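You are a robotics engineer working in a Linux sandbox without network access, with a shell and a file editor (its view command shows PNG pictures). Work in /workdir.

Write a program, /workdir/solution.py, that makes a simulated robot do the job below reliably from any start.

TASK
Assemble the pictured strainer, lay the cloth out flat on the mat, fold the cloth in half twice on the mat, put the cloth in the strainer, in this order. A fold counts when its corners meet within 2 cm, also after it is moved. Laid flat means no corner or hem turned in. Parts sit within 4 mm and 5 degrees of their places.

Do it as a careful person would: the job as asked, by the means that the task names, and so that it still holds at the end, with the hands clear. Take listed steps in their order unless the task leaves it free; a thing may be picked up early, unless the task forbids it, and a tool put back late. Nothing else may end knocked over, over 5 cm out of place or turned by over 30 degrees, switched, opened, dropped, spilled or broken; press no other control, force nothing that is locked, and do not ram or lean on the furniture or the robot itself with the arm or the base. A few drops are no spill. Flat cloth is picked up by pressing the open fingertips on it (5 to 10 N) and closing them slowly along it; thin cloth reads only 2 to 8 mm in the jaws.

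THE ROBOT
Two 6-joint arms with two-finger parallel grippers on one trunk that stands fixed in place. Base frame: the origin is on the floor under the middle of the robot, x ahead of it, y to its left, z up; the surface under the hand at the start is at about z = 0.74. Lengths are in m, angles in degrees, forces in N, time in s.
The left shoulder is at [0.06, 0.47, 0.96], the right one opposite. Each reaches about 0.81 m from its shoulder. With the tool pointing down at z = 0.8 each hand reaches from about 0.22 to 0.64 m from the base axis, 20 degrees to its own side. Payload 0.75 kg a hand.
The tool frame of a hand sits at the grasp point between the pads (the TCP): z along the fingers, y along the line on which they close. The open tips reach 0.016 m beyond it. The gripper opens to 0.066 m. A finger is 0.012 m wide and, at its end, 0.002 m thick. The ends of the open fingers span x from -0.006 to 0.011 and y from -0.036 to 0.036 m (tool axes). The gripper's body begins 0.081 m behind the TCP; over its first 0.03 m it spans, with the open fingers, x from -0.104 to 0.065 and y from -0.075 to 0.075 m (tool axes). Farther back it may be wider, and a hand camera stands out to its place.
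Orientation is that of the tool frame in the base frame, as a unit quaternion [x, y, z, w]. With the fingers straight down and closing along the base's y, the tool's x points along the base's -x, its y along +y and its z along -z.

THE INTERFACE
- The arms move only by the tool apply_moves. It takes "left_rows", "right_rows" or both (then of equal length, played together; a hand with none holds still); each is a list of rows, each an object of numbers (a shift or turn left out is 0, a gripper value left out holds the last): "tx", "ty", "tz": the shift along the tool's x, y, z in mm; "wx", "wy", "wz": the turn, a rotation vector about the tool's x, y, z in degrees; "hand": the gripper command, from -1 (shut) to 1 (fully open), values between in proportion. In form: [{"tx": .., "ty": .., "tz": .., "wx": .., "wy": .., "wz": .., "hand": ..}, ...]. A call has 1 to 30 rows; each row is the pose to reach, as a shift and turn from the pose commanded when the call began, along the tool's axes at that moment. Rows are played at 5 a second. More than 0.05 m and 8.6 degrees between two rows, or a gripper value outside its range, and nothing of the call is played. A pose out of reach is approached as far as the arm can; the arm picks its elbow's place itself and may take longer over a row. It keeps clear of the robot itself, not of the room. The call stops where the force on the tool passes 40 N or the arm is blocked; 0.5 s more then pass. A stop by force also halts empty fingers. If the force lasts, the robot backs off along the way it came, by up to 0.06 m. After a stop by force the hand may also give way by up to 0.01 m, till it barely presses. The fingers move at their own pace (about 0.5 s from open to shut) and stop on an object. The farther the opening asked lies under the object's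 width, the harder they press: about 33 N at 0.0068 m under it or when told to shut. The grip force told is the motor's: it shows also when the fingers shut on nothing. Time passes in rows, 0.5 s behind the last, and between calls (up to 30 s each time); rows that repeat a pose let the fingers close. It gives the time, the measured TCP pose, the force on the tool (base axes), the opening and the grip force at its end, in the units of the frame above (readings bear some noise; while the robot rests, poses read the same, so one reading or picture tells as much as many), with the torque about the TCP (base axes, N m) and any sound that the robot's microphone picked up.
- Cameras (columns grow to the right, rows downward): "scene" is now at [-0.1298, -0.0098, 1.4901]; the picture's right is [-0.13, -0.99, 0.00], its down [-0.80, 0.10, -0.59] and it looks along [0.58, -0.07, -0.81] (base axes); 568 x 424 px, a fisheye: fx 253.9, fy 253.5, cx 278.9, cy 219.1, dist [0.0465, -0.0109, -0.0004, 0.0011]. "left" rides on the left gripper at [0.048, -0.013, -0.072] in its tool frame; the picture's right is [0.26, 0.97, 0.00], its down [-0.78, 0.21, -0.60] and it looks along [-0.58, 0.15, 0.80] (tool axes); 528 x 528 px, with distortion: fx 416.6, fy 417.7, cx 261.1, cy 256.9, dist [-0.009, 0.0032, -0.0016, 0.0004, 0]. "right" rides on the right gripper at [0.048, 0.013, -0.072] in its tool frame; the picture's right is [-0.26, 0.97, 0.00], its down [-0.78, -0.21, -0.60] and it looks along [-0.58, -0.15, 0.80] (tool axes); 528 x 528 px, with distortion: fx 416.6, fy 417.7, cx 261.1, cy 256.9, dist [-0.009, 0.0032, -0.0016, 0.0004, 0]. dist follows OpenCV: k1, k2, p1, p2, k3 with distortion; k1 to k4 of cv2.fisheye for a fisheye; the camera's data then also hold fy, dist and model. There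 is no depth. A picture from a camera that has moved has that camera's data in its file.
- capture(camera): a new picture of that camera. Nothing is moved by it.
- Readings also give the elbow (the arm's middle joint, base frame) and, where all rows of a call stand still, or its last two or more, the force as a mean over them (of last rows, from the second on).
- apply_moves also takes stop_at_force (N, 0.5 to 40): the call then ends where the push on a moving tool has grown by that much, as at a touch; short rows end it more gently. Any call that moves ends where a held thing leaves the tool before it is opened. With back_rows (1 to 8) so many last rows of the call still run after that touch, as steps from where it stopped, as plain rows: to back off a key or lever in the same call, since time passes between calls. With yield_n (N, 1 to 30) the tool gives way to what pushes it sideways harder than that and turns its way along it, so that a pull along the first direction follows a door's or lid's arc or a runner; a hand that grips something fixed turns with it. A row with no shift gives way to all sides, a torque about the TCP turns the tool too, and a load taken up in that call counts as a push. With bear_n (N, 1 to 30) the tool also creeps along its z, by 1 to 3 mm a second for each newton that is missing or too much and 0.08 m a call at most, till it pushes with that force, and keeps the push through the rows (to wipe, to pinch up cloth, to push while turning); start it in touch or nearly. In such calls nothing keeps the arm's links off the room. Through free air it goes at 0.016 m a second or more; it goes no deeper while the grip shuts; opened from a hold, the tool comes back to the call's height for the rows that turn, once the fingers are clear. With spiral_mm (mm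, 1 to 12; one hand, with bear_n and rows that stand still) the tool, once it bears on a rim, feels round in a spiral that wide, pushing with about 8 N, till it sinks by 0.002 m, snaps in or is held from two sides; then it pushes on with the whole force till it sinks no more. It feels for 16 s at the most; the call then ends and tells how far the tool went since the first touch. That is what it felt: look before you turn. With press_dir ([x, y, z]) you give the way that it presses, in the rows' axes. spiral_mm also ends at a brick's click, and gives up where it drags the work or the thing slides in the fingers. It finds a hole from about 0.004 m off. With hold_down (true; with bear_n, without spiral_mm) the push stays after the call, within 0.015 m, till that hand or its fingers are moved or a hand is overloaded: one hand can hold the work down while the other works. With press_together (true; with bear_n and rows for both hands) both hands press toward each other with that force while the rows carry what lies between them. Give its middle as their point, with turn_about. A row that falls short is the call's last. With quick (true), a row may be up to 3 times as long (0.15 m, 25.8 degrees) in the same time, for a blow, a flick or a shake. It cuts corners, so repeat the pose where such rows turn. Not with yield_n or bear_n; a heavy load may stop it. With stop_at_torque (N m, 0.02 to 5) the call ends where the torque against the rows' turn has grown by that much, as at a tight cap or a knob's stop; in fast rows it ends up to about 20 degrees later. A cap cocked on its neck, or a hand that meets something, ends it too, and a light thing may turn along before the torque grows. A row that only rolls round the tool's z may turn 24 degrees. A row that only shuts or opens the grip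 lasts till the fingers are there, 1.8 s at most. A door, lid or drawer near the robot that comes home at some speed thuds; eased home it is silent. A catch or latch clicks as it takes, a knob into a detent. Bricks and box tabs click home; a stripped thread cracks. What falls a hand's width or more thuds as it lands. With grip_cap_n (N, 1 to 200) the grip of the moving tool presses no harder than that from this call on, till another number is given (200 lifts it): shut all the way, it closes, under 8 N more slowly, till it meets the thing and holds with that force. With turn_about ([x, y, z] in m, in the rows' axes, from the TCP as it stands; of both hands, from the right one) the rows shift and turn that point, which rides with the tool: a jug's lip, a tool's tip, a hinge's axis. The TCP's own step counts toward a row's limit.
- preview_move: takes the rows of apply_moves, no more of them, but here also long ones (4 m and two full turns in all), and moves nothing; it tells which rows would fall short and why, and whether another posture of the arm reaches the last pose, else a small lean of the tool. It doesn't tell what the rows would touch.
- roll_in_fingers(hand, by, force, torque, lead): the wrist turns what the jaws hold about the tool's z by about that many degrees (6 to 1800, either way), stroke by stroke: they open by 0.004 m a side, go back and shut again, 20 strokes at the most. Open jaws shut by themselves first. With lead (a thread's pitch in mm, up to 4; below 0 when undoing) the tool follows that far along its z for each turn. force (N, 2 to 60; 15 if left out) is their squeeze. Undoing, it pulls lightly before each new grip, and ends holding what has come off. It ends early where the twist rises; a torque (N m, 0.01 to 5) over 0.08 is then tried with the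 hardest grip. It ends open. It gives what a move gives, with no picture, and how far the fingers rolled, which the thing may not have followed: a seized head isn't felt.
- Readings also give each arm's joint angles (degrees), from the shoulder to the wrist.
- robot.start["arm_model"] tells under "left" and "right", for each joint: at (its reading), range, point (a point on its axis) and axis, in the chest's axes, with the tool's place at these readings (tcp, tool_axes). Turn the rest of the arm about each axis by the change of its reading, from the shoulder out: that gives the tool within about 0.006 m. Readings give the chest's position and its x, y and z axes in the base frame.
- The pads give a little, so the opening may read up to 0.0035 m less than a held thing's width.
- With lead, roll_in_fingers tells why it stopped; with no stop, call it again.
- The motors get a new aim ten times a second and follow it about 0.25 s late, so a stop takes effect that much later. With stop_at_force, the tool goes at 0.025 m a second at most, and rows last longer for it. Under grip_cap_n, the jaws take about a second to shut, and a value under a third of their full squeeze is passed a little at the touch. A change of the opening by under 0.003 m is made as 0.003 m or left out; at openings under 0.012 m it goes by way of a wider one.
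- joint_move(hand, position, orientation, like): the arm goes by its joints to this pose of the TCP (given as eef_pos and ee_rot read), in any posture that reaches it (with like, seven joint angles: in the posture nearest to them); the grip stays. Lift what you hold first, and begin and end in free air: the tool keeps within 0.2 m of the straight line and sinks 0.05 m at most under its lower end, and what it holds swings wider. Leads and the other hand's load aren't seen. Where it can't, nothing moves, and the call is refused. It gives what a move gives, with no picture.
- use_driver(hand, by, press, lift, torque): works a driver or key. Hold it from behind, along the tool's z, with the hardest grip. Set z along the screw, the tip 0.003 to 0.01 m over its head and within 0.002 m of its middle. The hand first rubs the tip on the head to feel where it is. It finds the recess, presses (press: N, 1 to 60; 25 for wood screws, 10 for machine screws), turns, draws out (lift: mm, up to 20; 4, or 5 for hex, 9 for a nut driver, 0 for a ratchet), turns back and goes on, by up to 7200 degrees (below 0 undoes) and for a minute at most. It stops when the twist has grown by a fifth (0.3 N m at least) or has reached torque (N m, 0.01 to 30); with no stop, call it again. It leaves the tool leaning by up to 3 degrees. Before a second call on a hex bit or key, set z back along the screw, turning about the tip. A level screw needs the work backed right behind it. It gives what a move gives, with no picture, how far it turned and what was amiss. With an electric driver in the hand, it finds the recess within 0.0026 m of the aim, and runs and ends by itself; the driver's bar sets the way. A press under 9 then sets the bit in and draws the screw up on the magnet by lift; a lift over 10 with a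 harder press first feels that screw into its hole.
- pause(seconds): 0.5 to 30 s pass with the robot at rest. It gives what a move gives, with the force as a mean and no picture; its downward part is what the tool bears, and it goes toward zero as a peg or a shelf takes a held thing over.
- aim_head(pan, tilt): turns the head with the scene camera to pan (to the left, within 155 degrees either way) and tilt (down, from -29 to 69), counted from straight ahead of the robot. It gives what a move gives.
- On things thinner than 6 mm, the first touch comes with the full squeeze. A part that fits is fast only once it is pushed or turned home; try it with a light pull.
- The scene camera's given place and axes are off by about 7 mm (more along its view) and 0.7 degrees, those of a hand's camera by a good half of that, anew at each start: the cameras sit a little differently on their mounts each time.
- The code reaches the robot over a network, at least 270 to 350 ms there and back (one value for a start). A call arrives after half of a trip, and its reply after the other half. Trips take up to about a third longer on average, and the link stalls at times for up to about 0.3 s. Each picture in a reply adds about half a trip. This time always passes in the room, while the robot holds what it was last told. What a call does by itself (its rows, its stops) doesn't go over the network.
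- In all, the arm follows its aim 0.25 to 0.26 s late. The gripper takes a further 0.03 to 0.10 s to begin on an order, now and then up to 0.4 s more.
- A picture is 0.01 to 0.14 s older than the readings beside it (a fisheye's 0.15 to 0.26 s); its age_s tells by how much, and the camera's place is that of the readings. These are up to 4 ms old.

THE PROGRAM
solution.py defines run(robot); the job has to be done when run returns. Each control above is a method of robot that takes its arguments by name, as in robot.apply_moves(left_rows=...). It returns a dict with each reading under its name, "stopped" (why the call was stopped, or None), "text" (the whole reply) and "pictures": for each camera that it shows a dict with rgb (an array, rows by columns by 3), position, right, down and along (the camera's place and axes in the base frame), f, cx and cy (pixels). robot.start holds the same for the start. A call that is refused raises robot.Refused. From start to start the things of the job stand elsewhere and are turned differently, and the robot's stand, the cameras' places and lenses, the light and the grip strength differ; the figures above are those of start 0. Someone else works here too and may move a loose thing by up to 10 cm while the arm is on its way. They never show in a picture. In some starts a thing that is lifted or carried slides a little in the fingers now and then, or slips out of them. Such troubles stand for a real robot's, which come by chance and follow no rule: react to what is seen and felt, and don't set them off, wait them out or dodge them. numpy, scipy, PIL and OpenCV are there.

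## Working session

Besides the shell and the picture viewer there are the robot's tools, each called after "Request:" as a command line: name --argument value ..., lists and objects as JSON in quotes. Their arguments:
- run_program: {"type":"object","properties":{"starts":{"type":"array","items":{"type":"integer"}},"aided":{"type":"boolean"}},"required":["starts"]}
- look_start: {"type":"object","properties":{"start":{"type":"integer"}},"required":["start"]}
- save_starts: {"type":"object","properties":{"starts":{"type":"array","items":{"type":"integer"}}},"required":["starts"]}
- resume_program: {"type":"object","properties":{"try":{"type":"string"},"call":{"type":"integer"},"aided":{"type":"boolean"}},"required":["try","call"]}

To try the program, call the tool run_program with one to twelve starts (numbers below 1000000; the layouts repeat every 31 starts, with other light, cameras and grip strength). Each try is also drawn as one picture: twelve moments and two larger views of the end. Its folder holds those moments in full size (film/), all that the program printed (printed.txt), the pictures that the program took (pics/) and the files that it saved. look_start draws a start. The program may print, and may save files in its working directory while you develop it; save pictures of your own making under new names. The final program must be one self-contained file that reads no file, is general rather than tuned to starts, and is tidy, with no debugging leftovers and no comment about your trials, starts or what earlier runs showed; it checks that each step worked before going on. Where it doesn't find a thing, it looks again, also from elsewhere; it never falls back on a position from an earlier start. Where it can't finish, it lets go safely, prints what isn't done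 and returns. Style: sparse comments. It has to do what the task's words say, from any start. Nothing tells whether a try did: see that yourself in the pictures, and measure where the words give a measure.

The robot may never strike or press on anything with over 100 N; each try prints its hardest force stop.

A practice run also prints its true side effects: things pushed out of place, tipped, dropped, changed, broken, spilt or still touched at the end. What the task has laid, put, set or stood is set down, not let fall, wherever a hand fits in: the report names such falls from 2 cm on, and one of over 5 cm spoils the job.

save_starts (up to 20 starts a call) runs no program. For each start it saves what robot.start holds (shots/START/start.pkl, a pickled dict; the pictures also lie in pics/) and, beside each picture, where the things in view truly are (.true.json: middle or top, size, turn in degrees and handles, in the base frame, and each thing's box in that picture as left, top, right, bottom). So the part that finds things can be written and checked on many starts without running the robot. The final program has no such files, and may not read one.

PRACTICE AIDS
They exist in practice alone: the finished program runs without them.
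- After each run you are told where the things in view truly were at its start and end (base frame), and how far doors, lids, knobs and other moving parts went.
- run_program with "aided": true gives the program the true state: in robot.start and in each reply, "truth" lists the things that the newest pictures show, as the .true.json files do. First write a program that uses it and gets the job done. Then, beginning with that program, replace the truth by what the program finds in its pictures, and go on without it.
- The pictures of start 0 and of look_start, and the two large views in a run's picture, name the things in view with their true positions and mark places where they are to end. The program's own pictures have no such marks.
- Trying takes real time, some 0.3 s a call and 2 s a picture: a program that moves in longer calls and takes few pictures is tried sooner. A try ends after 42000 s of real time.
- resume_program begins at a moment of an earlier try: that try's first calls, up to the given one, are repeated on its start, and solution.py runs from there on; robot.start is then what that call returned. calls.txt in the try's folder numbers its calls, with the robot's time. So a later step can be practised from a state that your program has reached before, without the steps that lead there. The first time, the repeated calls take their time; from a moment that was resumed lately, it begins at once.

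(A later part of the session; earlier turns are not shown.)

```bash
cd /workdir && for s in 167 168 187; do echo == $s; grep -E "AGAIN|FLAT|FINISHED|folded\?|TROUBLE|STOPPED|OVERTIME|in sieve|ASSEMBLED" runs/062_start$s/dbg.txt | cut -c1-150; done; echo; tail -40 runs/062_start163/dbg.txt | cut -c1-200
```

```text
== 167
[190 315s p45] ASSEMBLED
[306 557s p61] FLAT open 1.0 top 0.75 [[297, 131, 3], [574, 113, 1], [555, -163, 1], [278, -146, 2]] sides [278 277 278 278]
[325 598s p64] folded? 1 0.5232 [277. 134. 280. 132.] 0.008
[344 633s p66] folded? 1 0.5222 [135. 281. 134. 277.] 0.0071
[386 707s p72] folded? 1 0.2794 [139. 140. 148. 143.] 0.0051
[399 730s p74] folded? 2 0.2791 [139. 140. 148. 142.] 0.0054
[401 734s p75] folded? 2 0.2791 [139. 140. 148. 142.] 0.0054
[419 767s p77] folded? 2 0.2751 [141. 138. 138. 146.] 0.0057
[455 845s p80] folded? 2 0.2653 [142. 143. 141. 130.] 0.007
[482 895s p86] folded? 2 0.2646 [139. 143. 140. 132.] 0.0054
[482 895s p86] in sieve 0.0882 0.2646 True
[482 895s p86] FINISHED
== 168
[239 393s p50] ASSEMBLED
[354 643s p62] FLAT open 0.98 top 0.759 [[302, 114, 3], [568, 114, 14], [571, -161, 13], [297, -162, 1]] sides [266 276 274 276]
[371 682s p65] folded? 1 0.5308 [276. 137. 280. 139.] 0.0047
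[389 720s p67] folded? 1 0.521 [133. 279. 136. 279.] 0.0053
[428 790s p73] folded? 1 0.2791 [142. 131. 155. 144.] 0.0066
[440 813s p75] folded? 2 0.2788 [141. 131. 154. 144.] 0.0075
[440 813s p75] AGAIN 0
[549 1074s p82] STOPPED stopped in row 4 (right hand): the held thing left the tool; the commanded pose is now the measured one
[710 1432s p99] FLAT open 0.97 top 0.759 [[566, 117, 15], [302, 111, 1], [304, -166, 4], [569, -149, 9]] sides [264 277 266 266]
[728 1474s p102] folded? 1 0.5251 [272. 136. 286. 134.] 0.0052
[747 1512s p104] folded? 1 0.5204 [130. 278. 135. 282.] 0.004
[790 1588s p110] folded? 1 0.2671 [139. 137. 140. 137.] 0.0048
[803 1612s p112] folded? 2 0.2667 [139. 138. 141. 136.] 0.004
[805 1616s p113] folded? 2 0.2667 [139. 138. 141. 136.] 0.004
[824 1650s p115] folded? 2 0.2737 [144. 141. 139. 138.] 0.0032
[863 1735s p120] folded? 2 0.2483 [126. 143. 138. 131.] 0.011
[895 1794s p128] folded? 2 0.2548 [132. 143. 136. 133.] 0.0096
[895 1794s p128] in sieve 0.0847 0.2548 True
[895 1794s p128] FINISHED
== 187
[183 304s p43] ASSEMBLED
[301 550s p57] FLAT open 0.98 top 0.758 [[307, 126, 2], [298, -146, 4], [572, -153, 1], [574, 111, 14]] sides [272 274 264 268]
[319 595s p60] folded? 1 0.5225 [276. 133. 275. 138.] 0.0049
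[338 634s p62] folded? 1 0.5095 [137. 280. 126. 279.] 0.0072
[391 733s p68] folded? 1 0.2573 [141. 103. 172. 144.] 0.0178
[403 757s p70] folded? 2 0.2598 [141. 104. 177. 146.] 0.0243
[403 757s p70] AGAIN 0
[524 1037s p79] STOPPED stopped in row 2 (right hand): the held thing left the tool; the commanded pose is now the measured one
[559 1110s p83] FLAT open 0.99 top 0.758 [[573, 113, 11], [578, -150, 4], [310, -169, 9], [300, 104, 1]] sides [263 269 273 273]
[577 1152s p86] folded? 1 0.5278 [277. 130. 281. 142.] 0.0068
[596 1191s p88] folded? 1 0.5085 [140. 278. 122. 281.] 0.0096
[596 1191s p88] AGAIN 0.001
[637 1274s p89] TROUBLE Failed("the hands do not reach the cloth's place") ['open_out', 'lay_out', 'lay', 'carry']
[723 1467s p98] STOPPED stopped in row 4 (right hand): the held thing left the tool; the commanded pose is now the measured one
[848 1758s p116] TROUBLE Failed('no two corners of the cloth are in reach') ['lay_by_corners']
[860 1790s p118] STOPPED stopped in row 2 (left hand): the held thing left the tool; the commanded pose is now the measured one
[910 1902s p122] STOPPED stopped in row 14 (right hand): the held thing left the tool; the commanded pose is now the measured one
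[919 1915s p124] OVERTIME

[227 392s p51] carried True 0.0067 [-1.5  1.4 -4.2  0.6  0.4 -0.4]
[234 406s p52] sieve 0.33446896 0.4167 [0.3853 0.0027 0.744 ] -0.8486 [{'name': 'strainer', 'centre': [0.386, -0.002, 0.762], 'size': [0.216, 0.216, 0.036], 'yaw': -91.0, 'tilt': 0, 'foot_top_z': [0.7
[237 414s p53] sieve 0.75210345 0.9706 [0.3853 0.0019 0.744 ] -0.8335 [{'name': 'strainer', 'centre': [0.386, -0.002, 0.762], 'size': [0.216, 0.216, 0.036], 'yaw': -91.0, 'tilt': 0, 'foot_top_z': [0.7
[239 418s p54] sieve again 0.9565 [-0.9  0.6 -0.  -0.   0.  -0.1]
[242 422s p54] at grasp [-0.1  1.   0.8  0.2 -0.  -0.2] 0.024 0.024
[243 423s p54] gripped 0.0065 [ 0.1  0.9  0.5  0.1 -0.1  0.1]
[244 426s p54] carried True 0.0065 [-1.4  1.6 -4.1  0.6  0.3  0.3]
[251 439s p55] sieve 0.367615 0.45 [0.3859 0.002  0.744 ] -0.6811 [{'name': 'strainer', 'centre': [0.387, -0.002, 0.762], 'size': [0.216, 0.216, 0.036], 'yaw': -91.0, 'tilt': 0, 'foot_top_z': [0.744, 
[254 448s p56] sieve 0.74711686 0.9104 [0.3857 0.0015 0.744 ] -0.661 [{'name': 'strainer', 'centre': [0.387, -0.002, 0.762], 'size': [0.216, 0.216, 0.036], 'yaw': -91.0, 'tilt': 0, 'foot_top_z': [0.74
[256 451s p57] sieve again 1.0 [-0.8  0.8 -0.  -0.   0.  -0.1]
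[262 459s p57] at grasp [-0.9  0.1 -0.4  0.   0.1 -0.2] 0.024 0.024
[263 460s p57] gripped 0.0067 [-0.6  0.  -0.3  0.   0.1 -0.2]
[264 462s p57] carried True 0.0067 [-1.6  2.3 -4.9  0.8  0.7  0.1]
[271 476s p58] sieve 0.31242964 0.339 [0.3859 0.0024 0.744 ] -0.7598 [{'name': 'strainer', 'centre': [0.387, -0.002, 0.762], 'size': [0.216, 0.216, 0.036], 'yaw': -91.0, 'tilt': 0, 'foot_top_z': [0.74
[274 485s p59] sieve 0.7513839 0.8824 [0.386  0.0016 0.744 ] -0.7822 [{'name': 'strainer', 'centre': [0.387, -0.002, 0.762], 'size': [0.216, 0.216, 0.036], 'yaw': -91.0, 'tilt': 0, 'foot_top_z': [0.74
[276 488s p60] sieve again 1.0 [-0.3  0.2 -0.   0.  -0.   0.2]
[279 493s p60] at grasp [ 0.6  1.9  0.4  0.1 -0.1  0.2] 0.0243 0.024
[280 494s p60] gripped 0.0065 [ 0.6  1.8  0.1  0.1 -0.1  0.3]
[281 496s p60] carried True 0.0065 [-2.1  1.9 -6.1  0.7  0.4 -0.3]
[288 510s p61] sieve 0.3634805 0.4237 [0.3856 0.0046 0.744 ] -0.8447 [{'name': 'strainer', 'centre': [0.386, 0.0, 0.762], 'size': [0.216, 0.216, 0.036], 'yaw': -91.0, 'tilt': 0, 'foot_top_z': [0.744, 
[291 518s p62] sieve 0.64073 0.6716 [0.3857 0.0044 0.744 ] -0.8312 [{'name': 'strainer', 'centre': [0.386, 0.0, 0.762], 'size': [0.216, 0.216, 0.036], 'yaw': -91.0, 'tilt': 0, 'foot_top_z': [0.744, 0.
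[293 522s p63] sieve again 1.0 [-0.3  0.2 -0.   0.  -0.   0.2]
[297 527s p63] at grasp [-0.5  0.1  0.5 -0.2 -0.1 -0.3] 0.024 0.024
[298 528s p63] gripped 0.0067 [-0.5  0.2  0.2 -0.2 -0.1 -0.3]
[299 531s p63] carried True 0.0067 [-1.9  1.9 -5.7  0.7  0.5  0.1]
[306 544s p64] sieve 0.3489302 0.4407 [0.3852 0.0019 0.744 ] -1.3479 [{'name': 'strainer', 'centre': [0.386, -0.002, 0.762], 'size': [0.216, 0.216, 0.036], 'yaw': -91.0, 'tilt': 0, 'foot_top_z': [0.74
[309 553s p65] sieve 0.7847308 0.9254 [0.385  0.0017 0.744 ] -1.2705 [{'name': 'strainer', 'centre': [0.386, -0.002, 0.762], 'size': [0.216, 0.216, 0.036], 'yaw': -91.0, 'tilt': 0, 'foot_top_z': [0.74
[311 556s p66] sieve again 1.0 [-0.9  0.2 -0.  -0.   0.   0. ]
[317 564s p66] at grasp [-0.5 -0.7  0.9 -0.   0.   0.1] 0.0243 0.024
[318 565s p66] gripped 0.0067 [-0.3 -0.4  0.5 -0.   0.   0.2]
[319 568s p66] carried True 0.0067 [-2.4  0.5 -6.6  0.6  0.5 -0.2]
[326 581s p67] sieve 0.34180367 0.4068 [0.385  0.0009 0.744 ] -0.8144 [{'name': 'strainer', 'centre': [0.386, -0.004, 0.762], 'size': [0.216, 0.216, 0.036], 'yaw': -91.0, 'tilt': 0, 'foot_top_z': [0.7
[326 581s p67] FAILED Traceback (most recent call last):
  File "solution.py", line 3028, in run
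    sieve = assemble(rig, mat)
  File "solution.py", line 1482, in assemble
    raise Failed('the sieve could not be set on the rails')
<run_path>.Failed: the sieve could not be set on the rails

[327 586s p67] cpu 24.5815
```

```bash
cd /workdir && sed -n '/^def assemble/,$p' src/50_assembly.py; grep -n "^def \|^class " src/50_assembly.py; sed -n '/^def sieve_grasp/,/^def assemble/p' src/50_assembly.py | head -150
```

```text
def assemble(rig, mat):
    """Returns the sieve's pose."""
    work = Assembly(rig, mat)
    if not all(work.persist(work.set_rail, seat) for seat in RAIL_SEATS):
        raise Failed('a rail could not be set into its notches')
    if not work.persist(work.set_sieve):
        raise Failed('the sieve could not be set on the rails')
    rig.park()
    return work.dish @ SIEVE_SEAT
14:def finger_points(opening):
19:def clearance(points, obstacles):
23:def plan_grasp(arm, middle, looks, thickness, depth, rolls, obstacles, tilt=0):
41:def squared(held):
48:def offset(shape, A, B):
52:class Assembly:
444:def assemble(rig, mat):
```

```bash
cd /workdir && head -c 100000 runs/062_start163/dbg.txt | grep -n "sieve" | head -5 | cut -c1-160; sed -n '/sieve/,$p' runs/062_start163/dbg.txt | head -22 | cut -c1-160; ls runs/062_start163 runs/062_start163/pics | head -90 | tr '\n' ' '
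```

```text
65:[142 231s p37] sieve 0.4642052 0.6471 [0.3799 0.2575 0.74  ] -4.5299 [{'name': 'strainer', 'centre': [0.381, 0.253, 0.758], 'size': [0.216, 0.216, 0.036], 'y
67:[147 240s p39] sieve again 0.5455 [-0.6 -0.1 -0.   0.  -0.   0.5]
71:[161 266s p40] sieve 0.3737947 0.4667 [0.3854 0.0039 0.744 ] -0.8719 [{'name': 'strainer', 'centre': [0.386, 0.0, 0.762], 'size': [0.216, 0.216, 0.036], 'yaw
72:[164 274s p41] sieve 0.73859906 0.8806 [0.3855 0.0037 0.744 ] -0.8746 [{'name': 'strainer', 'centre': [0.386, 0.0, 0.762], 'size': [0.216, 0.216, 0.036], 'ya
73:[166 278s p42] sieve again 1.0 [-1.4  0.6 -0.  -0.   0.   0.1]
[142 231s p37] sieve 0.4642052 0.6471 [0.3799 0.2575 0.74  ] -4.5299 [{'name': 'strainer', 'centre': [0.381, 0.253, 0.758], 'size': [0.216, 0.216, 0.036], 'yaw'
[144 235s p38] notches 1 [np.float32(0.66859865), np.float64(0.0)]
[147 240s p39] sieve again 0.5455 [-0.6 -0.1 -0.   0.  -0.   0.5]
[152 246s p39] at grasp [ 0.5  0.7  0.  -0.2 -0.1 -0.2] 0.0243 0.024
[153 248s p39] gripped 0.0067 [-0.8  1.  -1.1 -0.1  0.2 -0.1]
[154 252s p39] carried True 0.0067 [-1.   1.6 -5.8  0.5  0.5 -0.2]
[161 266s p40] sieve 0.3737947 0.4667 [0.3854 0.0039 0.744 ] -0.8719 [{'name': 'strainer', 'centre': [0.386, 0.0, 0.762], 'size': [0.216, 0.216, 0.036], 'yaw': 
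[164 274s p41] sieve 0.73859906 0.8806 [0.3855 0.0037 0.744 ] -0.8746 [{'name': 'strainer', 'centre': [0.386, 0.0, 0.762], 'size': [0.216, 0.216, 0.036], 'yaw':
[166 278s p42] sieve again 1.0 [-1.4  0.6 -0.  -0.   0.   0.1]
[169 282s p42] at grasp [ 0.1 -1.3 -0.1 -0.3 -0.   0. ] 0.0243 0.024
[170 283s p42] gripped 0.0067 [ 0.2 -1.4 -0.5 -0.3 -0.1  0.2]
[171 286s p42] carried True 0.0067 [-1.9  2.5 -5.9  0.7  0.5 -0.2]
[178 299s p43] sieve 0.36663324 0.4 [0.387 0.    0.744] -0.6785 [{'name': 'strainer', 'centre': [0.388, -0.004, 0.762], 'size': [0.216, 0.216, 0.036], 'yaw': -9
[181 308s p44] sieve 0.74265593 0.8955 [ 0.387  -0.0003  0.744 ] -0.692 [{'name': 'strainer', 'centre': [0.388, -0.004, 0.762], 'size': [0.216, 0.216, 0.036], '
[183 311s p45] sieve again 1.0 [-0.5  0.4 -0.  -0.   0.   0.2]
[188 318s p45] at grasp [ 0.6  0.6  2.  -0.1 -0.1  0.1] 0.0243 0.024
[189 319s p45] gripped 0.0065 [ 0.3  0.9  1.   0.  -0.   0.1]
[190 321s p45] carried True 0.0065 [-0.8  1.7 -3.8  0.8  0.3 -0.2]
[197 335s p46] sieve 0.4076128 0.4833 [0.3865 0.0024 0.744 ] -0.8887 [{'name': 'strainer', 'centre': [0.387, -0.002, 0.762], 'size': [0.216, 0.216, 0.036], 'yaw
[200 344s p47] sieve 0.753916 0.9242 [0.3866 0.0021 0.744 ] -0.9128 [{'name': 'strainer', 'centre': [0.387, -0.002, 0.762], 'size': [0.216, 0.216, 0.036], 'yaw'
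[202 347s p48] sieve again 1.0 [-1.   0.5 -0.  -0.   0.   0. ]
[207 354s p48] at grasp [-0.   0.1 -0.1  0.1  0.  -0.4] 0.0243 0.024
runs/062_start163: calls.txt dbg.txt film film.png log.pkl pics printed.txt solution.py  runs/062_start163/pics: 000_left.json 000_left.png 000_right.json 000_right.png 000_scene.json 000_scene.png 006_scene.json 006_scene.png 008_left.json 008_left.png 011_left.json 011_left.png 013_left.json 013_left.png 016_left.json 016_left.png 018_left.json 018_left.png 021_left.json 021_left.png 023_left.json 023_left.png 026_left.json 026_left.png 030_right.json 030_right.png 032_right.json 032_right.png 035_right.json 035_right.png 037_right.json 037_right.png 040_right.json 040_right.png 043_right.json 043_right.png 045_right.json 045_right.png 048_right.json 048_right.png 053_scene.json 053_scene.png 055_right.json 055_right.png 058_right.json 058_right.png 061_right.json 061_right.png 066_right.json 066_right.png 080_left.json 080_left.png 082_left.json 082_left.png 100_left.json 100_left.png 102_left.json 102_left.png 106_right.json 106_right.png 118_left.json 118_left.png 121_left.json 121_left.png 134_left.json 134_left.png 136_left.json 136_left.png 140_right.json 140_right.png 149_left.json 149_left.png 151_left.json 151_left.png 164_left.json 164_left.png 166_left.json 166_left.png 170_left.json 
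```

```bash
cd /workdir && sed -n 1,452p src/50_assembly.py
```

```text
# ---------------------------------------------------------------- assembling

SQUARE_IN_HAND = np.r_[0.004, 0.008, 0.003, np.radians([4, 0.5, 2])]
IN_HAND = np.r_[0.004, 0.008, 0.003, np.radians([4, 12, 2])]
NEAR_SEAT = np.r_[0.004, 0.004, 0.004, np.radians([2, 6, 1.5])]
VIEW_ERROR = np.r_[0.002, 0.002, 0.0005, np.radians([0.05, 0.05, 0.3])]
# A part that is held up is rubbed to and fro: x and y in mm, heading in degrees.
RUBS = [(4.5, 0, 0), (-5.5, 0, 0.8), (3, 5, 0), (6.5, 0, 0.8)]
BODY = HAND.points[HAND.points[:, 2] < -0.075]


def finger_points(opening):
    return np.array([[x * (0.006 + 0.15 * back), side * (opening / 2 + outer * (0.002 + 0.42 * back)), TIP - back]
                     for back in np.arange(0, 0.07, 0.004) for side in (1, -1) for x in (1, -1) for outer in (0, 1)])


def clearance(points, obstacles):
    return min([1] + [shape.distance(S, points) for shape, S in obstacles])


def plan_grasp(arm, middle, looks, thickness, depth, rolls, obstacles, tilt=0):
    """The most upright reachable tool pose astride a bar that keeps the hand off the obstacles, and its opening; or None."""
    best = np.inf, None
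    for look, roll, pitch in itertools.product(looks, rolls, range(-24, 25, 6)):
        cost = abs(roll) / 8 + abs(pitch) / 12
        R = turn(toward(look) * np.radians(tilt + roll)) @ tool_down(look, pitch)
        T = pose(middle + R[:, 2] * (depth - TIP), R)
        opening = thickness * (np.cos(np.radians(roll)) + abs(np.sin(np.radians(roll)))) + 0.012
        T = shifted(T, UP * max(0, TABLE + 0.0005 - apply(T, finger_points(opening))[:, 2].min()))
        if cost > best[0] or any(arm.reach(S, margin=4) is None for S in (T, shifted(T, UP * 0.07), backed(T, 0.09))):
            continue
        room = clearance(apply(T, np.r_[finger_points(opening), BODY, BODY - [0, 0, 0.03]]), obstacles)
        cost += 700 * max(0, 0.004 - room) + abs(arm.reach(T)[5]) / 10
        if room > 0 and cost < best[0]:
            best = cost, (T, opening)
    return best[1]


def squared(held):
    """A held rail's pose once its bar lies flat against the pads."""
    across = max((side * held[:3, axis] for side in (1, -1) for axis in (0, 2)), key=lambda v: v[1])
    R = turn(unit(np.cross(across, [0, 1, 0])) * np.arccos(np.clip(across[1], -1, 1))) @ held[:3, :3]
    return pose(apply(held, BAR) * [1, 0, 1] - R @ BAR, R)


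def offset(shape, A, B):
    return norm(apply(A, shape.points) - apply(B, shape.points)).max()


class Assembly:
    def __init__(self, rig, mat):
        self.rig, self.mat = rig, mat
        self.dish = None
        self.filled = []
        self.loose = []
        self.notch_heading = None
        self.held = None
        self.taken_from = None
        self.sieve = None
        self.side_turns = [0, -30]
        self.doubts = 0

    def fixed(self):
        return [(DISH, self.dish)] + [(RAIL, self.dish @ seat) for seat in self.filled]

    def ground(self, p):
        return MAT_TOP if square_distance(self.mat, p) < MAT_HALF else TABLE

    def stand_by(self):
        self.rig.go({self.rig.left: pose([0.3, self.mat[1, 3] + 0.2, 1.0], tool_down(-65, 10))})

    def side_views(self, target):
        """The left hand's pictures from two sides of the dish, each trued on its rim. They renew its pose while no sieve hides it."""
        rig = self.rig
        yaw = next((yaw for yaw in (-62, -70, -78) if rig.vantage(rig.left, target, yaw, 15, 0.37, 0) is not None), -86)
        self.side_turns.reverse()
        views = sum((rig.look_at(rig.left, target, yaw + turned, 15, 0.37, 0) for turned in self.side_turns), [])
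        dish, agree = fit([DISH_RIM], views, self.dish, ON_TABLE, (0.008, 0.004, 0.002), self.fixed()[1:])
        dbg('side dish', len(views), agree, mm(difference(dish, self.dish)))  # DBG
        if agree > 0.25 and len(self.filled) < 3:
            self.dish = dish
        for view in views:
            dish, agree = fit([DISH_RIM], [view], self.dish, VIEW_ERROR, (0.006, 0.003, 0.002), self.fixed()[1:])
            if agree > 0.25:
                view.T = self.dish @ inverse(dish) @ view.T
        return views

    def close_on(self, arm, part, grasp, opening, widths):
        """Go down to the grasp and shut; returns the part's pose in the hand, or comes back up without it."""
        rig = self.rig
        rig.move(arm, backed(grasp, 0.035), width=opening)
        rig.settle([arm], 0.0012, 0.7, 3)
        if rig.move(arm, grasp, step=0.012) and (rig.settle([arm], 0.0022, 0.7, 2) or rig.arrived(arm, 0.005, 2)):
            dbg('at grasp', mm(difference(arm.tool(), grasp)), arm.width, opening)  # DBG
            rig.grip([arm], 0)
            dbg('gripped', arm.width, mm(difference(arm.tool(), grasp)))  # DBG
            if widths[0] < arm.width < widths[1]:
                rig.holding = [arm]
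                if part[2, 3] < MAT_TOP + 0.005:
                    self.taken_from = part
                self.held = inverse(arm.tool()) @ part
                return self.held
            rig.grip([arm], opening)
        rig.move(arm, backed(grasp, 0.09))

    def let_go(self, arm, opening):
        self.rig.holding = []
        self.rig.grip([arm], opening)
        self.rig.move(arm, backed(arm.tool(arm.goal), 0.04), step=0.015)
        self.rig.rise(arm, 0.07, FULL_OPEN)

    def put_back(self, arm):
        """Stand a part that did not go in where it was taken from."""
        if arm.width > 0.003:
            place = self.taken_from @ inverse(self.held)
            if self.rig.move(arm, shifted(place, UP * max(0, arm.tool(arm.goal)[2, 3] - place[2, 3])), step=0.025):
                self.rig.move(arm, place, step=0.008)

    def persist(self, step, *arguments):
        """Repeat a step until it works."""
        for _ in range(10):
            dbg_time()  # DBG
            try:
                if step(*arguments):
                    return True
            except (Failed, self.rig.robot.Refused):
                dbg('TROUBLE', traceback.format_exc())  # DBG
                self.loose, self.sieve = [], None
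                for arm in self.rig.holding:
                    with contextlib.suppress(Failed):
                        self.put_back(arm)
                    self.let_go(arm, 0.03)
        return False

    def measure_held(self, shapes, held, target):
        """The held part's pose in the right hand, or None if it is not seen there."""
        views, tool = self.side_views(target), self.rig.right.tool()
        best, square = (0, None), shapes == [RAIL] and self.rig.right.width < 0.0165
        if square:
            held = squared(held)
        for slide, tilt in itertools.product((0, -0.02, 0.02), (0, -0.12, 0.12)):
            guess = tool @ pose([slide, 0, 0], turn([0, tilt, 0])) @ held
            part, agree = fit(shapes, views, guess, SQUARE_IN_HAND if square else IN_HAND, others=self.fixed())
            best = max(best, (agree, part), key=lambda b: b[0])
            if agree > 0.6:
                break
        dbg('held', best[0], best[1] is not None and mm(difference(best[1], tool @ held)))  # DBG
        return inverse(tool) @ best[1] if best[0] > 0.3 else None

    def lower_into(self, shapes, held, seat, hover):
        """Bring the held part over its seat, line it up and ease it in, or else put it back. True if it went in."""
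        rig, arm = self.rig, self.rig.right
        for _ in range(5):
            if not rig.move(arm, shifted(self.dish @ seat, UP * hover) @ inverse(held), step=0.03) or arm.width < 0.003:
                break
            measured = self.measure_held(shapes, held, (self.dish @ seat)[:3, 3] + UP * 0.03)
            if measured is None:
                continue
            change = offset(shapes[0], held, measured)
            held = self.held = measured
            if change < 0.015:
                if self.ease_in(held, self.dish @ seat):
                    return True
                rig.rise(arm, hover - (arm.tool(arm.goal) @ held)[2, 3] + (self.dish @ seat)[2, 3])
        dbg('GAVE UP', arm.width)  # DBG
        self.put_back(arm)
        return False

    def ease_in(self, held, seat):
        """Straight down, kept in line by the readings until just above the notches, and then by feel. False if the part is held up."""
        rig, arm = self.rig, self.rig.right
        trim, rubs = np.zeros(6), iter(RUBS)

        def go(height, nudges=(0,), step=0.006):
            poses = (nudged(shifted(seat, UP * height), trim + nudge) @ inverse(held) for nudge in nudges)
            if not rig.move(arm, *poses, step=step) or arm.width < 0.003:
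                raise Failed('the part was lost')
            dbg('eased', height, len(nudges), mm(difference(arm.tool() @ held, seat)))  # DBG
            return difference(arm.tool() @ held, seat)

        with contextlib.suppress(Failed):
            for aim in (0.023, 0.0195, 0.016, 0.013, 0.0105):
                error = go(aim) - np.r_[0, 0, aim, 0, 0, 0]
                if aim < 0.018 and error[2] > 0.003:
                    return False
                trim -= 0.8 * error if aim > 0.018 else np.where(np.abs(error) > [0.0002, 0.0004, 1, 1, 1, 0.002], 0.7 * error, 0)
            height = aim
            while height > 0.0014:
                aim = max(height - 0.005, -0.001)
                height = go(aim)[2]
                if height > max(aim + 0.002, 0.0014):
                    rub = next(rubs, None)
                    if rub is None:
                        break
                    nudge = np.r_[rub[0] / 1000, rub[1] / 1000, 0, 0, 0, np.radians(rub[2])]
                    height = go(height - 0.003, (0, nudge, -nudge, 0), 0.0025)[2]
            return height < 0.002
        return False

    def inspect(self, shapes, seat):
        """Where the released part is seen (None if not near its seat), and whether it sits in the seat."""
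        views = self.side_views((self.dish @ seat)[:3, 3] + UP * 0.02)
        for x, z in ((0, 0), (0, 0.008), (0.012, 0.008), (-0.012, 0.008)):
            part, agree = fit(shapes, views, shifted(self.dish @ seat, [x, 0, z]), NEAR_SEAT, others=self.fixed())
            if agree > 0.35:
                break
        dbg('inspect', agree, mm(difference(part, self.dish @ seat)), offset(shapes[0], part, self.dish @ seat))  # DBG
        return (part, offset(shapes[0], part, self.dish @ seat) < 0.0042) if agree > 0.35 else (None, False)

    # ------------------------------------------------------------ rails

    def survey(self):
        rig = self.rig
        rig.park()
        self.dish, views = find_dish(rig, self.filled)
        for yaw, shift in ((-90, 0.0), (90, 0.05)):
            views += rig.look_at(rig.right, [0.65, self.dish[1, 3] + shift, TABLE], yaw, -15, 0.42, -0.2)
        self.loose = sorted(rails_on_table(views, self.dish, self.mat, 3 - len(self.filled), self.fixed()),
                            key=lambda T: (not on_its_feet(T), T[0, 3]))
        if len(self.loose) + len(self.filled) < 3:
            rig.park(rig.right)
            views = views[:1] + self.side_views(self.dish[:3, 3] + UP * 0.05)
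            fallen = rail_on_dish(views, self.dish, self.mat, self.fixed() + [(RAIL, T) for T in self.loose])
            self.loose[:0] = [] if fallen is None else [fallen]
        dbg('true rails', [(t['centre'], t['yaw']) for t in truth('bearer rail') or []])  # DBG

    def rail_grasp(self, rail, obstacles):
        """A grasp on the rail's middle or else on an end; also its opening."""
        look = wrap(heading(rail[:, 1]) - 90, 180) - 90
        tilt = np.degrees(np.arctan2(np.cross(UP, rail[:3, 2]) @ toward(look), rail[2, 2]))
        for along in (0, -0.131, 0.131):
            grasp = plan_grasp(self.rig.right, apply(rail, BAR + [0, along, 0]), [look], 0.016, 0.0085, range(-44, 45, 4), obstacles,
                               0.6 * wrap(tilt, 90))
            if grasp:
                return grasp
        raise Failed('a rail lies out of reach')

    def well_held(self):
        """Whether the rail is held from above by its middle. Caught by its edges, it may turn flat in the fingers at any time."""
        if self.rig.right.width < 0.0165:
            self.held = squared(self.held)
        return abs(self.held[1, 2]) < 0.42 and self.held[2, 2] < 0 and abs(self.held[0, 3]) < 0.06

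    def stand(self, obstacles):
        """Stand the held rail where the hand can take it from above, and return its pose there."""
        rig, arm = self.rig, self.rig.right
        start, carried = arm.tool(arm.goal), np.r_[apply(self.held, RAIL.points), finger_points(0.03), BODY]
        for x in sorted(np.arange(0.16, 0.35, 0.01), key=lambda x: abs(x - 0.25)):
            place = pose(self.dish[:3, 3] + [x, -0.02, 0], spin(0 if (start @ self.held)[1, 1] > 0 else 180))
            end = place @ inverse(self.held)
            if arm.reach(end) is not None and all(clearance(apply(backed(end, back), carried), obstacles) > 0.012 for back in (0, 0.03)):
                break
        else:
            raise Failed('there is no room for the rail')
        for height in np.arange(0.01, 0.1, 0.015):
            route = [pose(at(T[:3, 3], max(start[2, 3], end[2, 3]) + height), T[:3, :3]) for T in (start, end)]
            swept = (apply(nudged(route[0], difference(*route[::-1]) * s), carried) for s in np.linspace(0, 1, 12))
            if all(clearance(points, obstacles) > 0.004 for points in swept):
                break
        dbg('stand', height, end[:3, 2], end[:3, 3])  # DBG
        if rig.move(arm, *route, step=0.012) and not self.well_held():
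            rig.move(arm, place @ inverse(self.held), step=0.005)
            dbg('stood', arm.width, mm(difference(arm.tool(), end)))  # DBG
            self.let_go(arm, 0.032)
            return place

    def meeting(self, place):
        """Poses in which the left hand takes the rail by its top from the right one, and in which it stands it at the place."""
        left, right = self.rig.arms
        for (y, roll), along, end, look, yaw in itertools.product(((0, 45), (0, 60), (0, 30), (0, 85), (0.06, 85), (-0.06, 95)),
                                                                  (0.06, -0.06, 0.08, -0.08), (90, -90), (90, -90), (0, 180)):
            rail = pose([0.42, y, 0.93], turn([-np.radians(roll), 0, 0]) @ spin(end))
            grip = pose(BAR + [0, along, 0.0075], tool_down(look))
            giving, taking, standing = rail @ inverse(self.held), rail @ grip, place @ pose([0, 0, 0], spin(yaw)) @ grip
            joints = [arm.reach(T, margin=6) for arm, T in ((left, taking), (right, giving), (left, standing), (left, backed(taking, 0.09)))]
            if all(q is not None for q in joints) and abs(joints[0][5] - joints[2][5]) < 2.6 and arm_gap({left: joints[0], right: joints[1]}) > 0.01:
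                dbg('meeting', along, roll, end, look, yaw)  # DBG
                return giving, grip, standing
        raise Failed('the hands cannot pass the rail')

    def hand_over(self):
        """A rail that fell on its side is passed to the left hand, which stands it on the mat. Returns its pose there."""
        rig, (left, right) = self.rig, self.rig.arms
        place = pose([self.mat[0, 3] - 0.09, 0.6 * self.mat[1, 3], MAT_TOP])
        rig.park(left)
        if not (rig.rise(right, 0.09) and rig.move(right, pose(at(self.dish[:3, 3], 0.93), right.tool(right.goal)[:3, :3]))):
            return None
        self.well_held()
        giving, grip, standing = self.meeting(place)
        rig.go({right: giving}, None)
        rig.settle([right], 0.002, 1, 2)
        rail = right.tool() @ self.held
        rig.go({left: backed(rail @ grip, 0.09)})
        if right.width < 0.011 or self.close_on(left, rail, rail @ grip, 0.036, (0.011, 0.025)) is None:
            self.put_back(right)
            return self.let_go(right, 0.03)
        self.let_go(right, 0.036)
        rig.holding, self.taken_from = [left], place
        rig.park(right)
        rig.go({left: shifted(standing, UP * 0.1)}, None)
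        stood = rig.move(left, shifted(standing, UP * 0.012), step=0.02) and left.width > 0.011
        if stood:
            rig.settle([left], 0.0015, 0.7, 2)
            rig.move(left, standing, step=0.005, force=-3 * UP)
        dbg('stood', stood, left.width, mm(difference(left.tool(), standing)))  # DBG
        self.let_go(left, 0.032)
        rig.park(left)
        return place if stood else None

    def take_rail(self, rail, anew=2):
        """Pick the rail up; returns its pose in the hand, or None. One that is badly held is put down and taken anew."""
        rig, arm = self.rig, self.rig.right
        obstacles = self.fixed() + [(RAIL, T) for T in self.loose]
        rig.go({arm: backed(self.rail_grasp(rail, obstacles)[0], 0.09)})
        if self.ground(apply(rail, BAR)) == TABLE:
            spread, least = (ON_TABLE, 0.4) if rail[2, 3] < MAT_TOP + 0.005 and np.abs(rail[2, :3]).max() > 0.99 else (NEAR_SEAT, 0.1)
            seen, agree = fit([RAIL], [rig.look(arm)], rail, spread, (0.008, 0.004, 0.002), obstacles)
            dbg('rail again', agree, mm(difference(seen, rail)))  # DBG
            self.doubts = self.doubts + 1 if agree < least else 0
            if self.doubts in (1, 2):
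                return None
            rail = rail if self.doubts else seen
        grasp, opening = self.rail_grasp(rail, obstacles)
        dbg('grasp', grasp[:3, 3], grasp[:3, 2], opening)  # DBG
        if self.close_on(arm, rail, grasp, opening, (0.011, 0.025)) is None:
            return None
        if not self.well_held():
            place = self.stand(obstacles) if -self.held[2, 2] > abs(self.held[1, 2]) - 0.05 else self.hand_over()
            if rig.stopped or not rig.holding:
                return self.take_rail(place, anew - 1) if place is not None and anew else None
        if rig.rise(arm, max(TABLE + 0.072 - (arm.tool(arm.goal) @ self.held)[2, 3], 0.035)) and self.well_held():
            return self.held

    def set_rail(self, seat):
        """One try at the seat. A rail that is left askew in it is the next to be taken."""
        if not self.loose:
            self.survey()
        if not self.loose:
            return False
        self.stand_by()
        held = self.take_rail(self.loose.pop(0))
        went_in = held is not None and self.lower_into([RAIL], held, seat, 0.034)
        if self.rig.holding:
            self.let_go(self.rig.right, 0.03)
        rail, done = self.inspect([RAIL], seat) if went_in else (None, False)
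        if done:
            self.filled.append(seat)
        else:
            self.loose = [] if rail is None else [rail] + self.loose
        return done

    # ------------------------------------------------------------ sieve

    def sight_sieve(self, arm, place, distance=0.36):
        for _ in range(2):
            views = self.rig.look_at(arm, at(place, 0.776), arm.bearing(place), -18, distance, -0.2)
            sieve = find_sieve(views, place, self.ground(place)) if views else None
            if sieve is None or norm(sieve[:2, 3] - place[:2]) < 0.06:
                break
            place = sieve[:3, 3]
        return sieve

    def notch_side(self, sieve):
        """The sieve's pose with the notched walls on its y axis."""
        options, views = [sieve, sieve @ pose([0, 0, 0], spin(90))], []
        for yaw in (45, 80, 15):
            look = yaw + heading(sieve[:, 0])
            views += self.rig.look_at(self.rig.left, sieve[:3, 3] - toward(look) * 0.08, look, 12, 0.33, 0)
            contrasts = [notch_contrast(views, T) for T in options]
            dbg('notches', len(views), contrasts)  # DBG
            if abs(contrasts[0] - contrasts[1]) > 0.15:
                break
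        return options[int(np.argmax(contrasts))]

    def take_sieve(self, arm, sieve, wall):
        """Grip the middle of a wall (its heading from the sieve's x); returns the sieve's pose in the hand, or None."""
        def plan(sieve):
            looks = heading(sieve[:, 0]) + wall + np.array([90, -90])
            grasp = plan_grasp(arm, apply(sieve, toward(wall) * 0.1045 + UP * 0.026), looks, 0.012, 0.01, [0], [])
            if not grasp:
                raise Failed('the sieve stands out of reach')
            return grasp

        self.rig.go({arm: backed(plan(sieve)[0], 0.1)})
        seen, agree = fit([SIEVE_RIM], [self.rig.look(arm)], sieve, ON_TABLE, (0.006, 0.003, 0.002))
        dbg('sieve again', agree, mm(difference(seen, sieve)))  # DBG
        return self.close_on(arm, seen, *plan(seen), (0.003, 0.011)) if agree > 0.4 else None

    def fetch_sieve(self, place):
        """The left hand stands the sieve on the mat, where the right hand reaches it, with its notches along y."""
        rig, arm = self.rig, self.rig.left
        for shift in (0.33, 0.1, 0.5) if self.notch_heading is None else (0.05, 0.33, 0.5):
            sieve = self.sight_sieve(arm, self.mat[:3, 3] + [-0.06, shift, 0], 0.42)
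            if sieve is not None:
                break
        else:
            return False
        if self.notch_heading is None:
            sieve = self.notch_side(sieve)
            rig.rise(arm, 0.06)
        elif abs(wrap(heading(sieve[:, 0]) - self.notch_heading, 180)) > 45:
            sieve = sieve @ pose([0, 0, 0], spin(90))
        if norm(apply(sieve, [0, 0.1, 0]) - arm.shoulder) > norm(apply(sieve, [0, -0.1, 0]) - arm.shoulder) or sieve[1, 1] < -0.8:
            sieve = sieve @ pose([0, 0, 0], spin(180))
        held = self.take_sieve(arm, sieve, 90)
        if held is None:
            return False
        start, high = arm.tool(arm.goal) @ held, MAT_TOP + 0.035
        clear = at([place[0, 3], self.mat[1, 3] + 0.03], high)
        turns = [pose(clear, spin(a)) for a in np.linspace(heading(start[:, 0]), heading(place[:, 0]), 5)]
        route = [shifted(start, UP * 0.04)] + turns + [shifted(place, UP * 0.035)]
        carried = rig.move(arm, *(T @ inverse(held) for T in route), step=0.025)
        dbg('carried', carried, arm.width, mm(difference(arm.tool(), arm.tool(arm.goal))))  # DBG
        self.notch_heading = heading((arm.tool() @ held)[:, 0])
        if carried:
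            rig.move(arm, place @ inverse(held), step=0.007, force=-2 * UP)
        self.let_go(arm, 0.026)
        return carried

    def set_sieve(self):
        """One try at the sieve. One that is left askew on the rails is taken from there at the next."""
        rig, arm = self.rig, self.rig.right
        middle, sieve, self.sieve = self.mat[:3, 3], self.sieve, None
        place = pose([middle[0] - 0.065, np.clip(0, middle[1] - 0.05, middle[1] + 0.05), MAT_TOP], self.dish[:3, :3])
        if sieve is None:
            rig.park()
            if self.fetch_sieve(place):
                rig.park(rig.left)
                sieve = self.sight_sieve(arm, place[:3, 3])
        else:
            self.stand_by()
        held = None if sieve is None else self.take_sieve(arm, sieve, 180)
        if held is None:
            return False
        if rig.rise(arm, TABLE + 0.095 - (arm.tool() @ held)[2, 3]):
            self.lower_into([SIEVE, SIEVE_RIM], held, SIEVE_SEAT, 0.04)
        self.let_go(arm, 0.024)
        self.sieve, done = self.inspect([SIEVE, SIEVE_RIM], SIEVE_SEAT)
        return done


def assemble(rig, mat):
    """Returns the sieve's pose."""
    work = Assembly(rig, mat)
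    if not all(work.persist(work.set_rail, seat) for seat in RAIL_SEATS):
        raise Failed('a rail could not be set into its notches')
    if not work.persist(work.set_sieve):
        raise Failed('the sieve could not be set on the rails')
    rig.park()
    return work.dish @ SIEVE_SEAT
```

View /workdir/runs/062_start163/film.png

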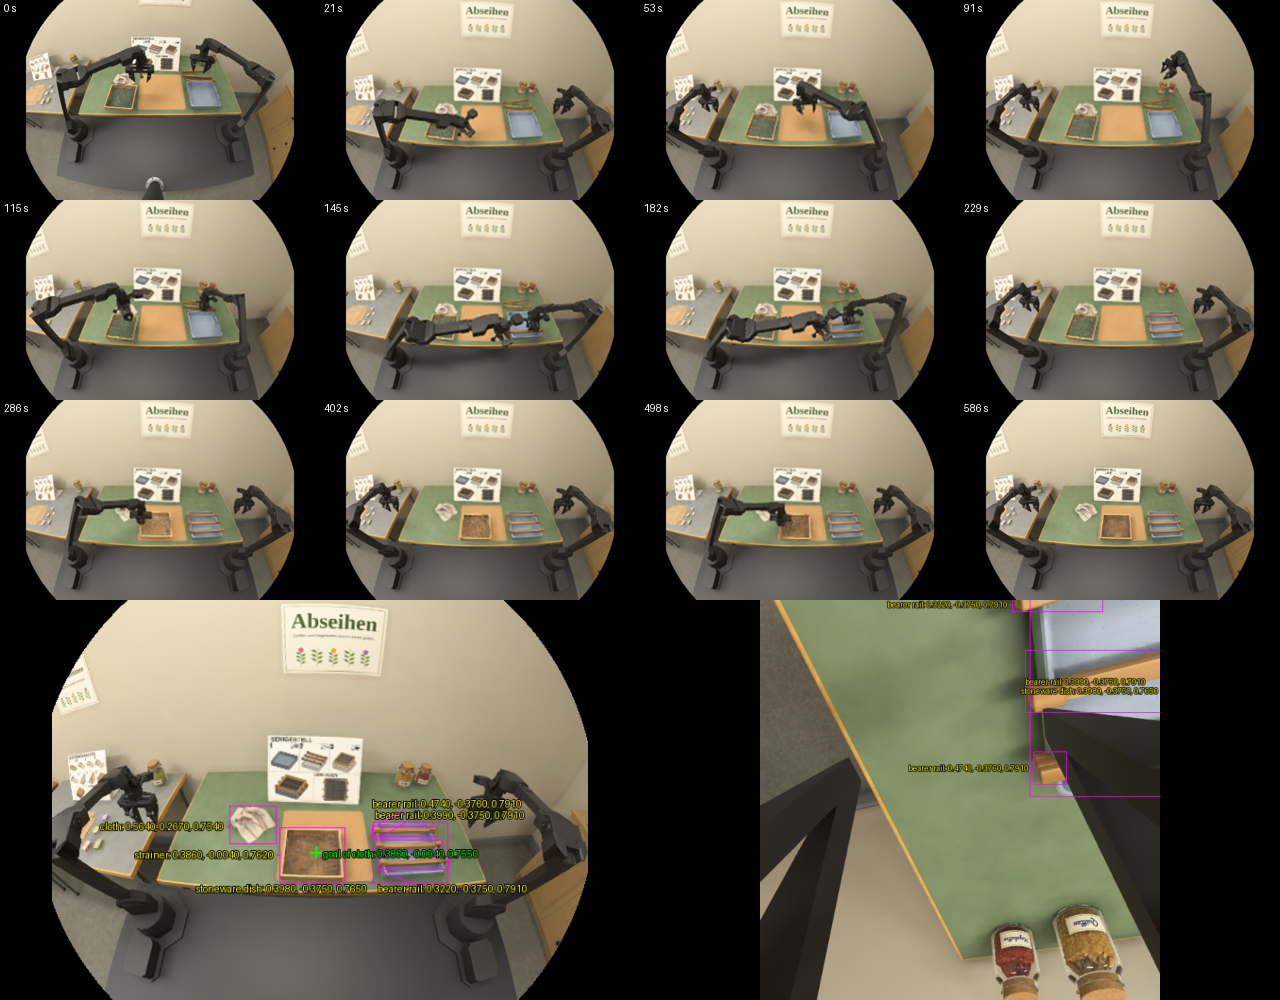

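```bash
cd /workdir && sed -n '/^def find_sieve/,/^def [a-z_]*(/p' src/40_parts.py; sed -n 1,143p src/15_shapes.py; python3 pq.py 3 0.8 062_start163:40,43,39
```

```text
def find_sieve(views, centre, z, half=0.3):
    """The sieve's pose, up to a quarter turn, where it stands at height z."""
    plan = Plan(at(centre, z + 0.036), half, half, 0.002)
    light, wood, seen = plan.map(views[0], views[0].light, woodiness(views[0]))
    ridge = ramp(light - cv2.morphologyEx(light, cv2.MORPH_ERODE, disc(4)), 0.1, 0.5) * wood * seen
    bands = [(0.5, 101, 108, 0, 104), (0.5, 0, 104, 101, 108), (-0.5, 0, 85, 0, 85)]
    T, score = best_pose(plan, *search(plan, ridge, bands, np.arange(-45, 45, 1.5)), z)
    T, agree = fit([SIEVE_RIM], views, T, ON_TABLE, (0.006, 0.003, 0.002))
    dbg_image('sieve', np.uint8(ridge * 255))  # DBG
    dbg('sieve', score, agree, T[:3, 3], heading(T[:, 0]), truth('strainer'))  # DBG
    return T if score > 0.3 and agree > 0.5 else None


def notch_contrast(views, sieve):

# ---------------------------------------------------------------- fitting shapes to pictures

class Shape:
    """A rigid thing made of boxes (low corner, high corner; mm), with points along their edges."""

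    def __init__(self, boxes, feature, keep=None, spacing=6):
        self.boxes = np.array(boxes, float) / 1000
        self.feature = feature
        points, tangents = [], []
        for box in self.boxes:
            for axis, ends in itertools.product(range(3), itertools.product((0, 1), repeat=2)):
                length = box[1, axis] - box[0, axis]
                count = int(length * 1000 / (spacing if length > 0.04 else 3))
                edge = np.tile(box[np.insert(ends, axis, 0), range(3)], (count, 1))
                edge[:, axis] += (np.arange(count) + 0.5) * length / max(count, 1)
                points.append(edge)
                tangents.append(np.tile(np.eye(3)[axis], (count, 1)))
        points, tangents = np.concatenate(points), np.concatenate(tangents)
        kept = np.ones(len(points), bool) if keep is None else keep(points * 1000)
        self.points, self.tangents = points[kept], tangents[kept]

    def depth(self, T, eye, targets):
        """How far along the rays from the eye to the targets the thing is met (1 is at the target)."""
        origin = apply(inverse(T), eye)
        rays = apply(inverse(T), targets) - origin
        t = (self.boxes - origin)[None] / np.where(np.abs(rays) < 1e-9, 1e-9, rays)[:, None, None]
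        enter, leave = t.min(2).max(2), t.max(2).min(2)
        return np.where((enter < leave) & (leave > 0), enter, np.inf).min(1)

    def outline(self, view, T, others=()):
        """The edge points on the visible silhouette: their indices, pixels and outward pixel normals."""
        P = apply(T, self.points)
        side = unit(np.cross(self.tangents @ T[:3, :3].T, P - view.eye)) * 0.0005
        a, b = (np.isfinite(self.depth(T, view.eye, P + s * side)) for s in (1, -1))
        on = a != b
        P, side, tangents = P[on], (side * np.where(a, -1, 1)[:, None])[on], self.tangents[on] @ T[:3, :3].T
        beyond = P + side * norm(P - view.eye)[:, None] / view.f[0] * 5000
        free = ~np.isfinite(self.depth(T, view.eye, beyond))
        for shape, S in others:
            free &= shape.depth(S, view.eye, beyond) > (99 if shape.feature is self.feature else 1)
            free &= shape.depth(S, view.eye, P - side) > 1
        pixels = view.project(P)
        normals = unit(view.project(P + 0.001 * tangents) - pixels)[:, ::-1] * [1, -1]
        normals *= np.sign(((view.project(P + side) - pixels) * normals).sum(1))[:, None]
        free &= view.sample(~view.hidden, pixels) > 0.99
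        return np.flatnonzero(on)[free], pixels[free], normals[free]

    def edges(self, view, T, reach, others=(), innermost=False):
        """Where the outline is seen, up to reach (m) away: points, pixels, normals, and which sought and found run along y."""
        chosen, pixels, normals = self.outline(view, T, others)
        points, lengthwise = self.points[chosen], self.tangents[chosen, 1] > 0
        half = 1.5 if view.fisheye else 2.5
        reach = max(1.5, reach * view.f[0] / norm(T[:3, 3] - view.eye))
        k = int(2 * half)
        steps = np.arange(-int(2 * reach) - k, int(2 * reach) + k + 1) / 2
        line = pixels[:, None] + normals[:, None] * steps[None, :, None]
        value = view.sample(self.feature(view), line)
        bad = view.sample(view.hidden | view.dark, line, 1) > 0.5
        if innermost:
            value = np.minimum.accumulate(np.where(bad, 1, value), 1)
        drop = np.where(bad[:, :-2 * k] | bad[:, 2 * k:], 0, value[:, :-2 * k] - value[:, 2 * k:])
        drop += 0.3 * (value[:, k - 1:-k - 1] - value[:, k + 1:len(steps) - k + 1]) * (drop > 0)
        best = np.argmax(drop * (1 - 0.4 * (steps[k:-k] / reach) ** 2), 1)
        index = np.arange(len(points))
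        window = line[index[:, None], best[:, None] + np.arange(2 * k + 1)]
        colour = np.stack([view.sample(view.rgb[..., c], window) for c in range(3)], -1)
        contrast = colour[:, 0] - colour[:, -1]
        share = ((colour - colour[:, -1:]) * contrast[:, None]).sum(2) / ((contrast ** 2).sum(1)[:, None] + 1)
        found = window[:, 0] + normals * (np.clip(share, 0, 1).sum(1) / 2 - 0.25)[:, None]
        good = drop[index, best] > 0.45
        clear = ~bad[:, len(steps) // 2 - k] & ~bad[:, len(steps) // 2 + k]
        return points[good], found[good], normals[good], lengthwise[clear | good], lengthwise[good]

    def distance(self, T, points):
        own = apply(inverse(T), points)[:, None]
        return norm(np.maximum(np.maximum(self.boxes[:, 0] - own, own - self.boxes[:, 1]), 0)).min()


def fit(shapes, views, T, spread, reaches=(0.012, 0.006, 0.003, 0.002), others=()):
    """The pose near T that matches the views, and the share of the outline that agrees with it both ways."""
    spread, x = np.asarray(spread, float), np.zeros(6)
    pairs = list(itertools.product(shapes, views))

    def residuals(x):
        S = nudged(T, x * spread)
        return np.concatenate([misfit(view, S, edges) for (_, view), edges in zip(pairs, seen)]) / 1.5

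    for reach in reaches:
        seen = [shape.edges(view, nudged(T, x * spread), reach, others) for shape, view in pairs]
        x = least_squares(residuals, x, max(0.5, reach * 250), 3)
    sought, found = (np.concatenate([edges[k] for edges in seen]) for k in (3, 4))
    found = found[np.abs(residuals(x)) < 1]
    agree = min((found == way).sum() / max(6, (sought == way).sum()) for way in (False, True))
    dbg_fit(pairs, nudged(T, x * spread), seen, agree)  # DBG
    return nudged(T, x * spread), agree


def search(plan, image, bands, angles):
    """Best score and angle in each cell for a pattern of bands (weight, from and to |x|, from and to |y|; mm)."""
    size = int(np.hypot(max(b[2] for b in bands), max(b[4] for b in bands)) / 1000 / plan.step) + 1
    grid = np.stack(np.mgrid[-size:size + 1, -size:size + 1], -1) * plan.step * 1000
    scores = []
    for angle in angles:
        x, y = np.abs(grid @ spin(angle)[:2, :2]).transpose(2, 0, 1)
        masks = [(x >= x0) & (x <= x1) & (y >= y0) & (y <= y1) for _, x0, x1, y0, y1 in bands]
        kernel = sum(band[0] * mask / mask.sum() for band, mask in zip(bands, masks))
        scores.append(cv2.filter2D(np.float32(image), -1, np.float32(kernel), borderType=cv2.BORDER_CONSTANT))
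    return np.max(scores, 0), np.asarray(angles)[np.argmax(scores, 0)]


def best_pose(plan, score, angle, z=TABLE):
    cell = np.unravel_index(np.argmax(score), score.shape)
    return pose(at(plan.place(cell), z), spin(angle[cell])), score[cell]


def hull(plan, views, feature, alike=()):
    """The least of a feature over the views that see each cell with none of the like things in their line of sight."""
    least = np.full(plan.shape, np.inf)
    for view in views:
        value, seen = plan.map(view, feature(view))
        for shape, T in alike:
            check = seen & (value > 0.1)
            seen[check] = np.isinf(shape.depth(T, view.eye, plan.points[check]))
        least[seen] = np.minimum(least, value)[seen]
    return np.where(np.isfinite(least), least, 0)


def misfit(view, T, edges):
    points, pixels, normals = edges[:3]
    return ((view.project(apply(T, points)) - pixels) * normals).sum(1)


def ramp(value, low, high):
    return np.clip((value - low) / (high - low), 0, 1)


def woodiness(view):
    return ramp(view.red, -0.05, 0.12) * ramp(view.blue, -0.12, -0.25)


def blueness(view):
    return ramp(view.blue - 0.5 * view.red, -0.2, 0.02)
```

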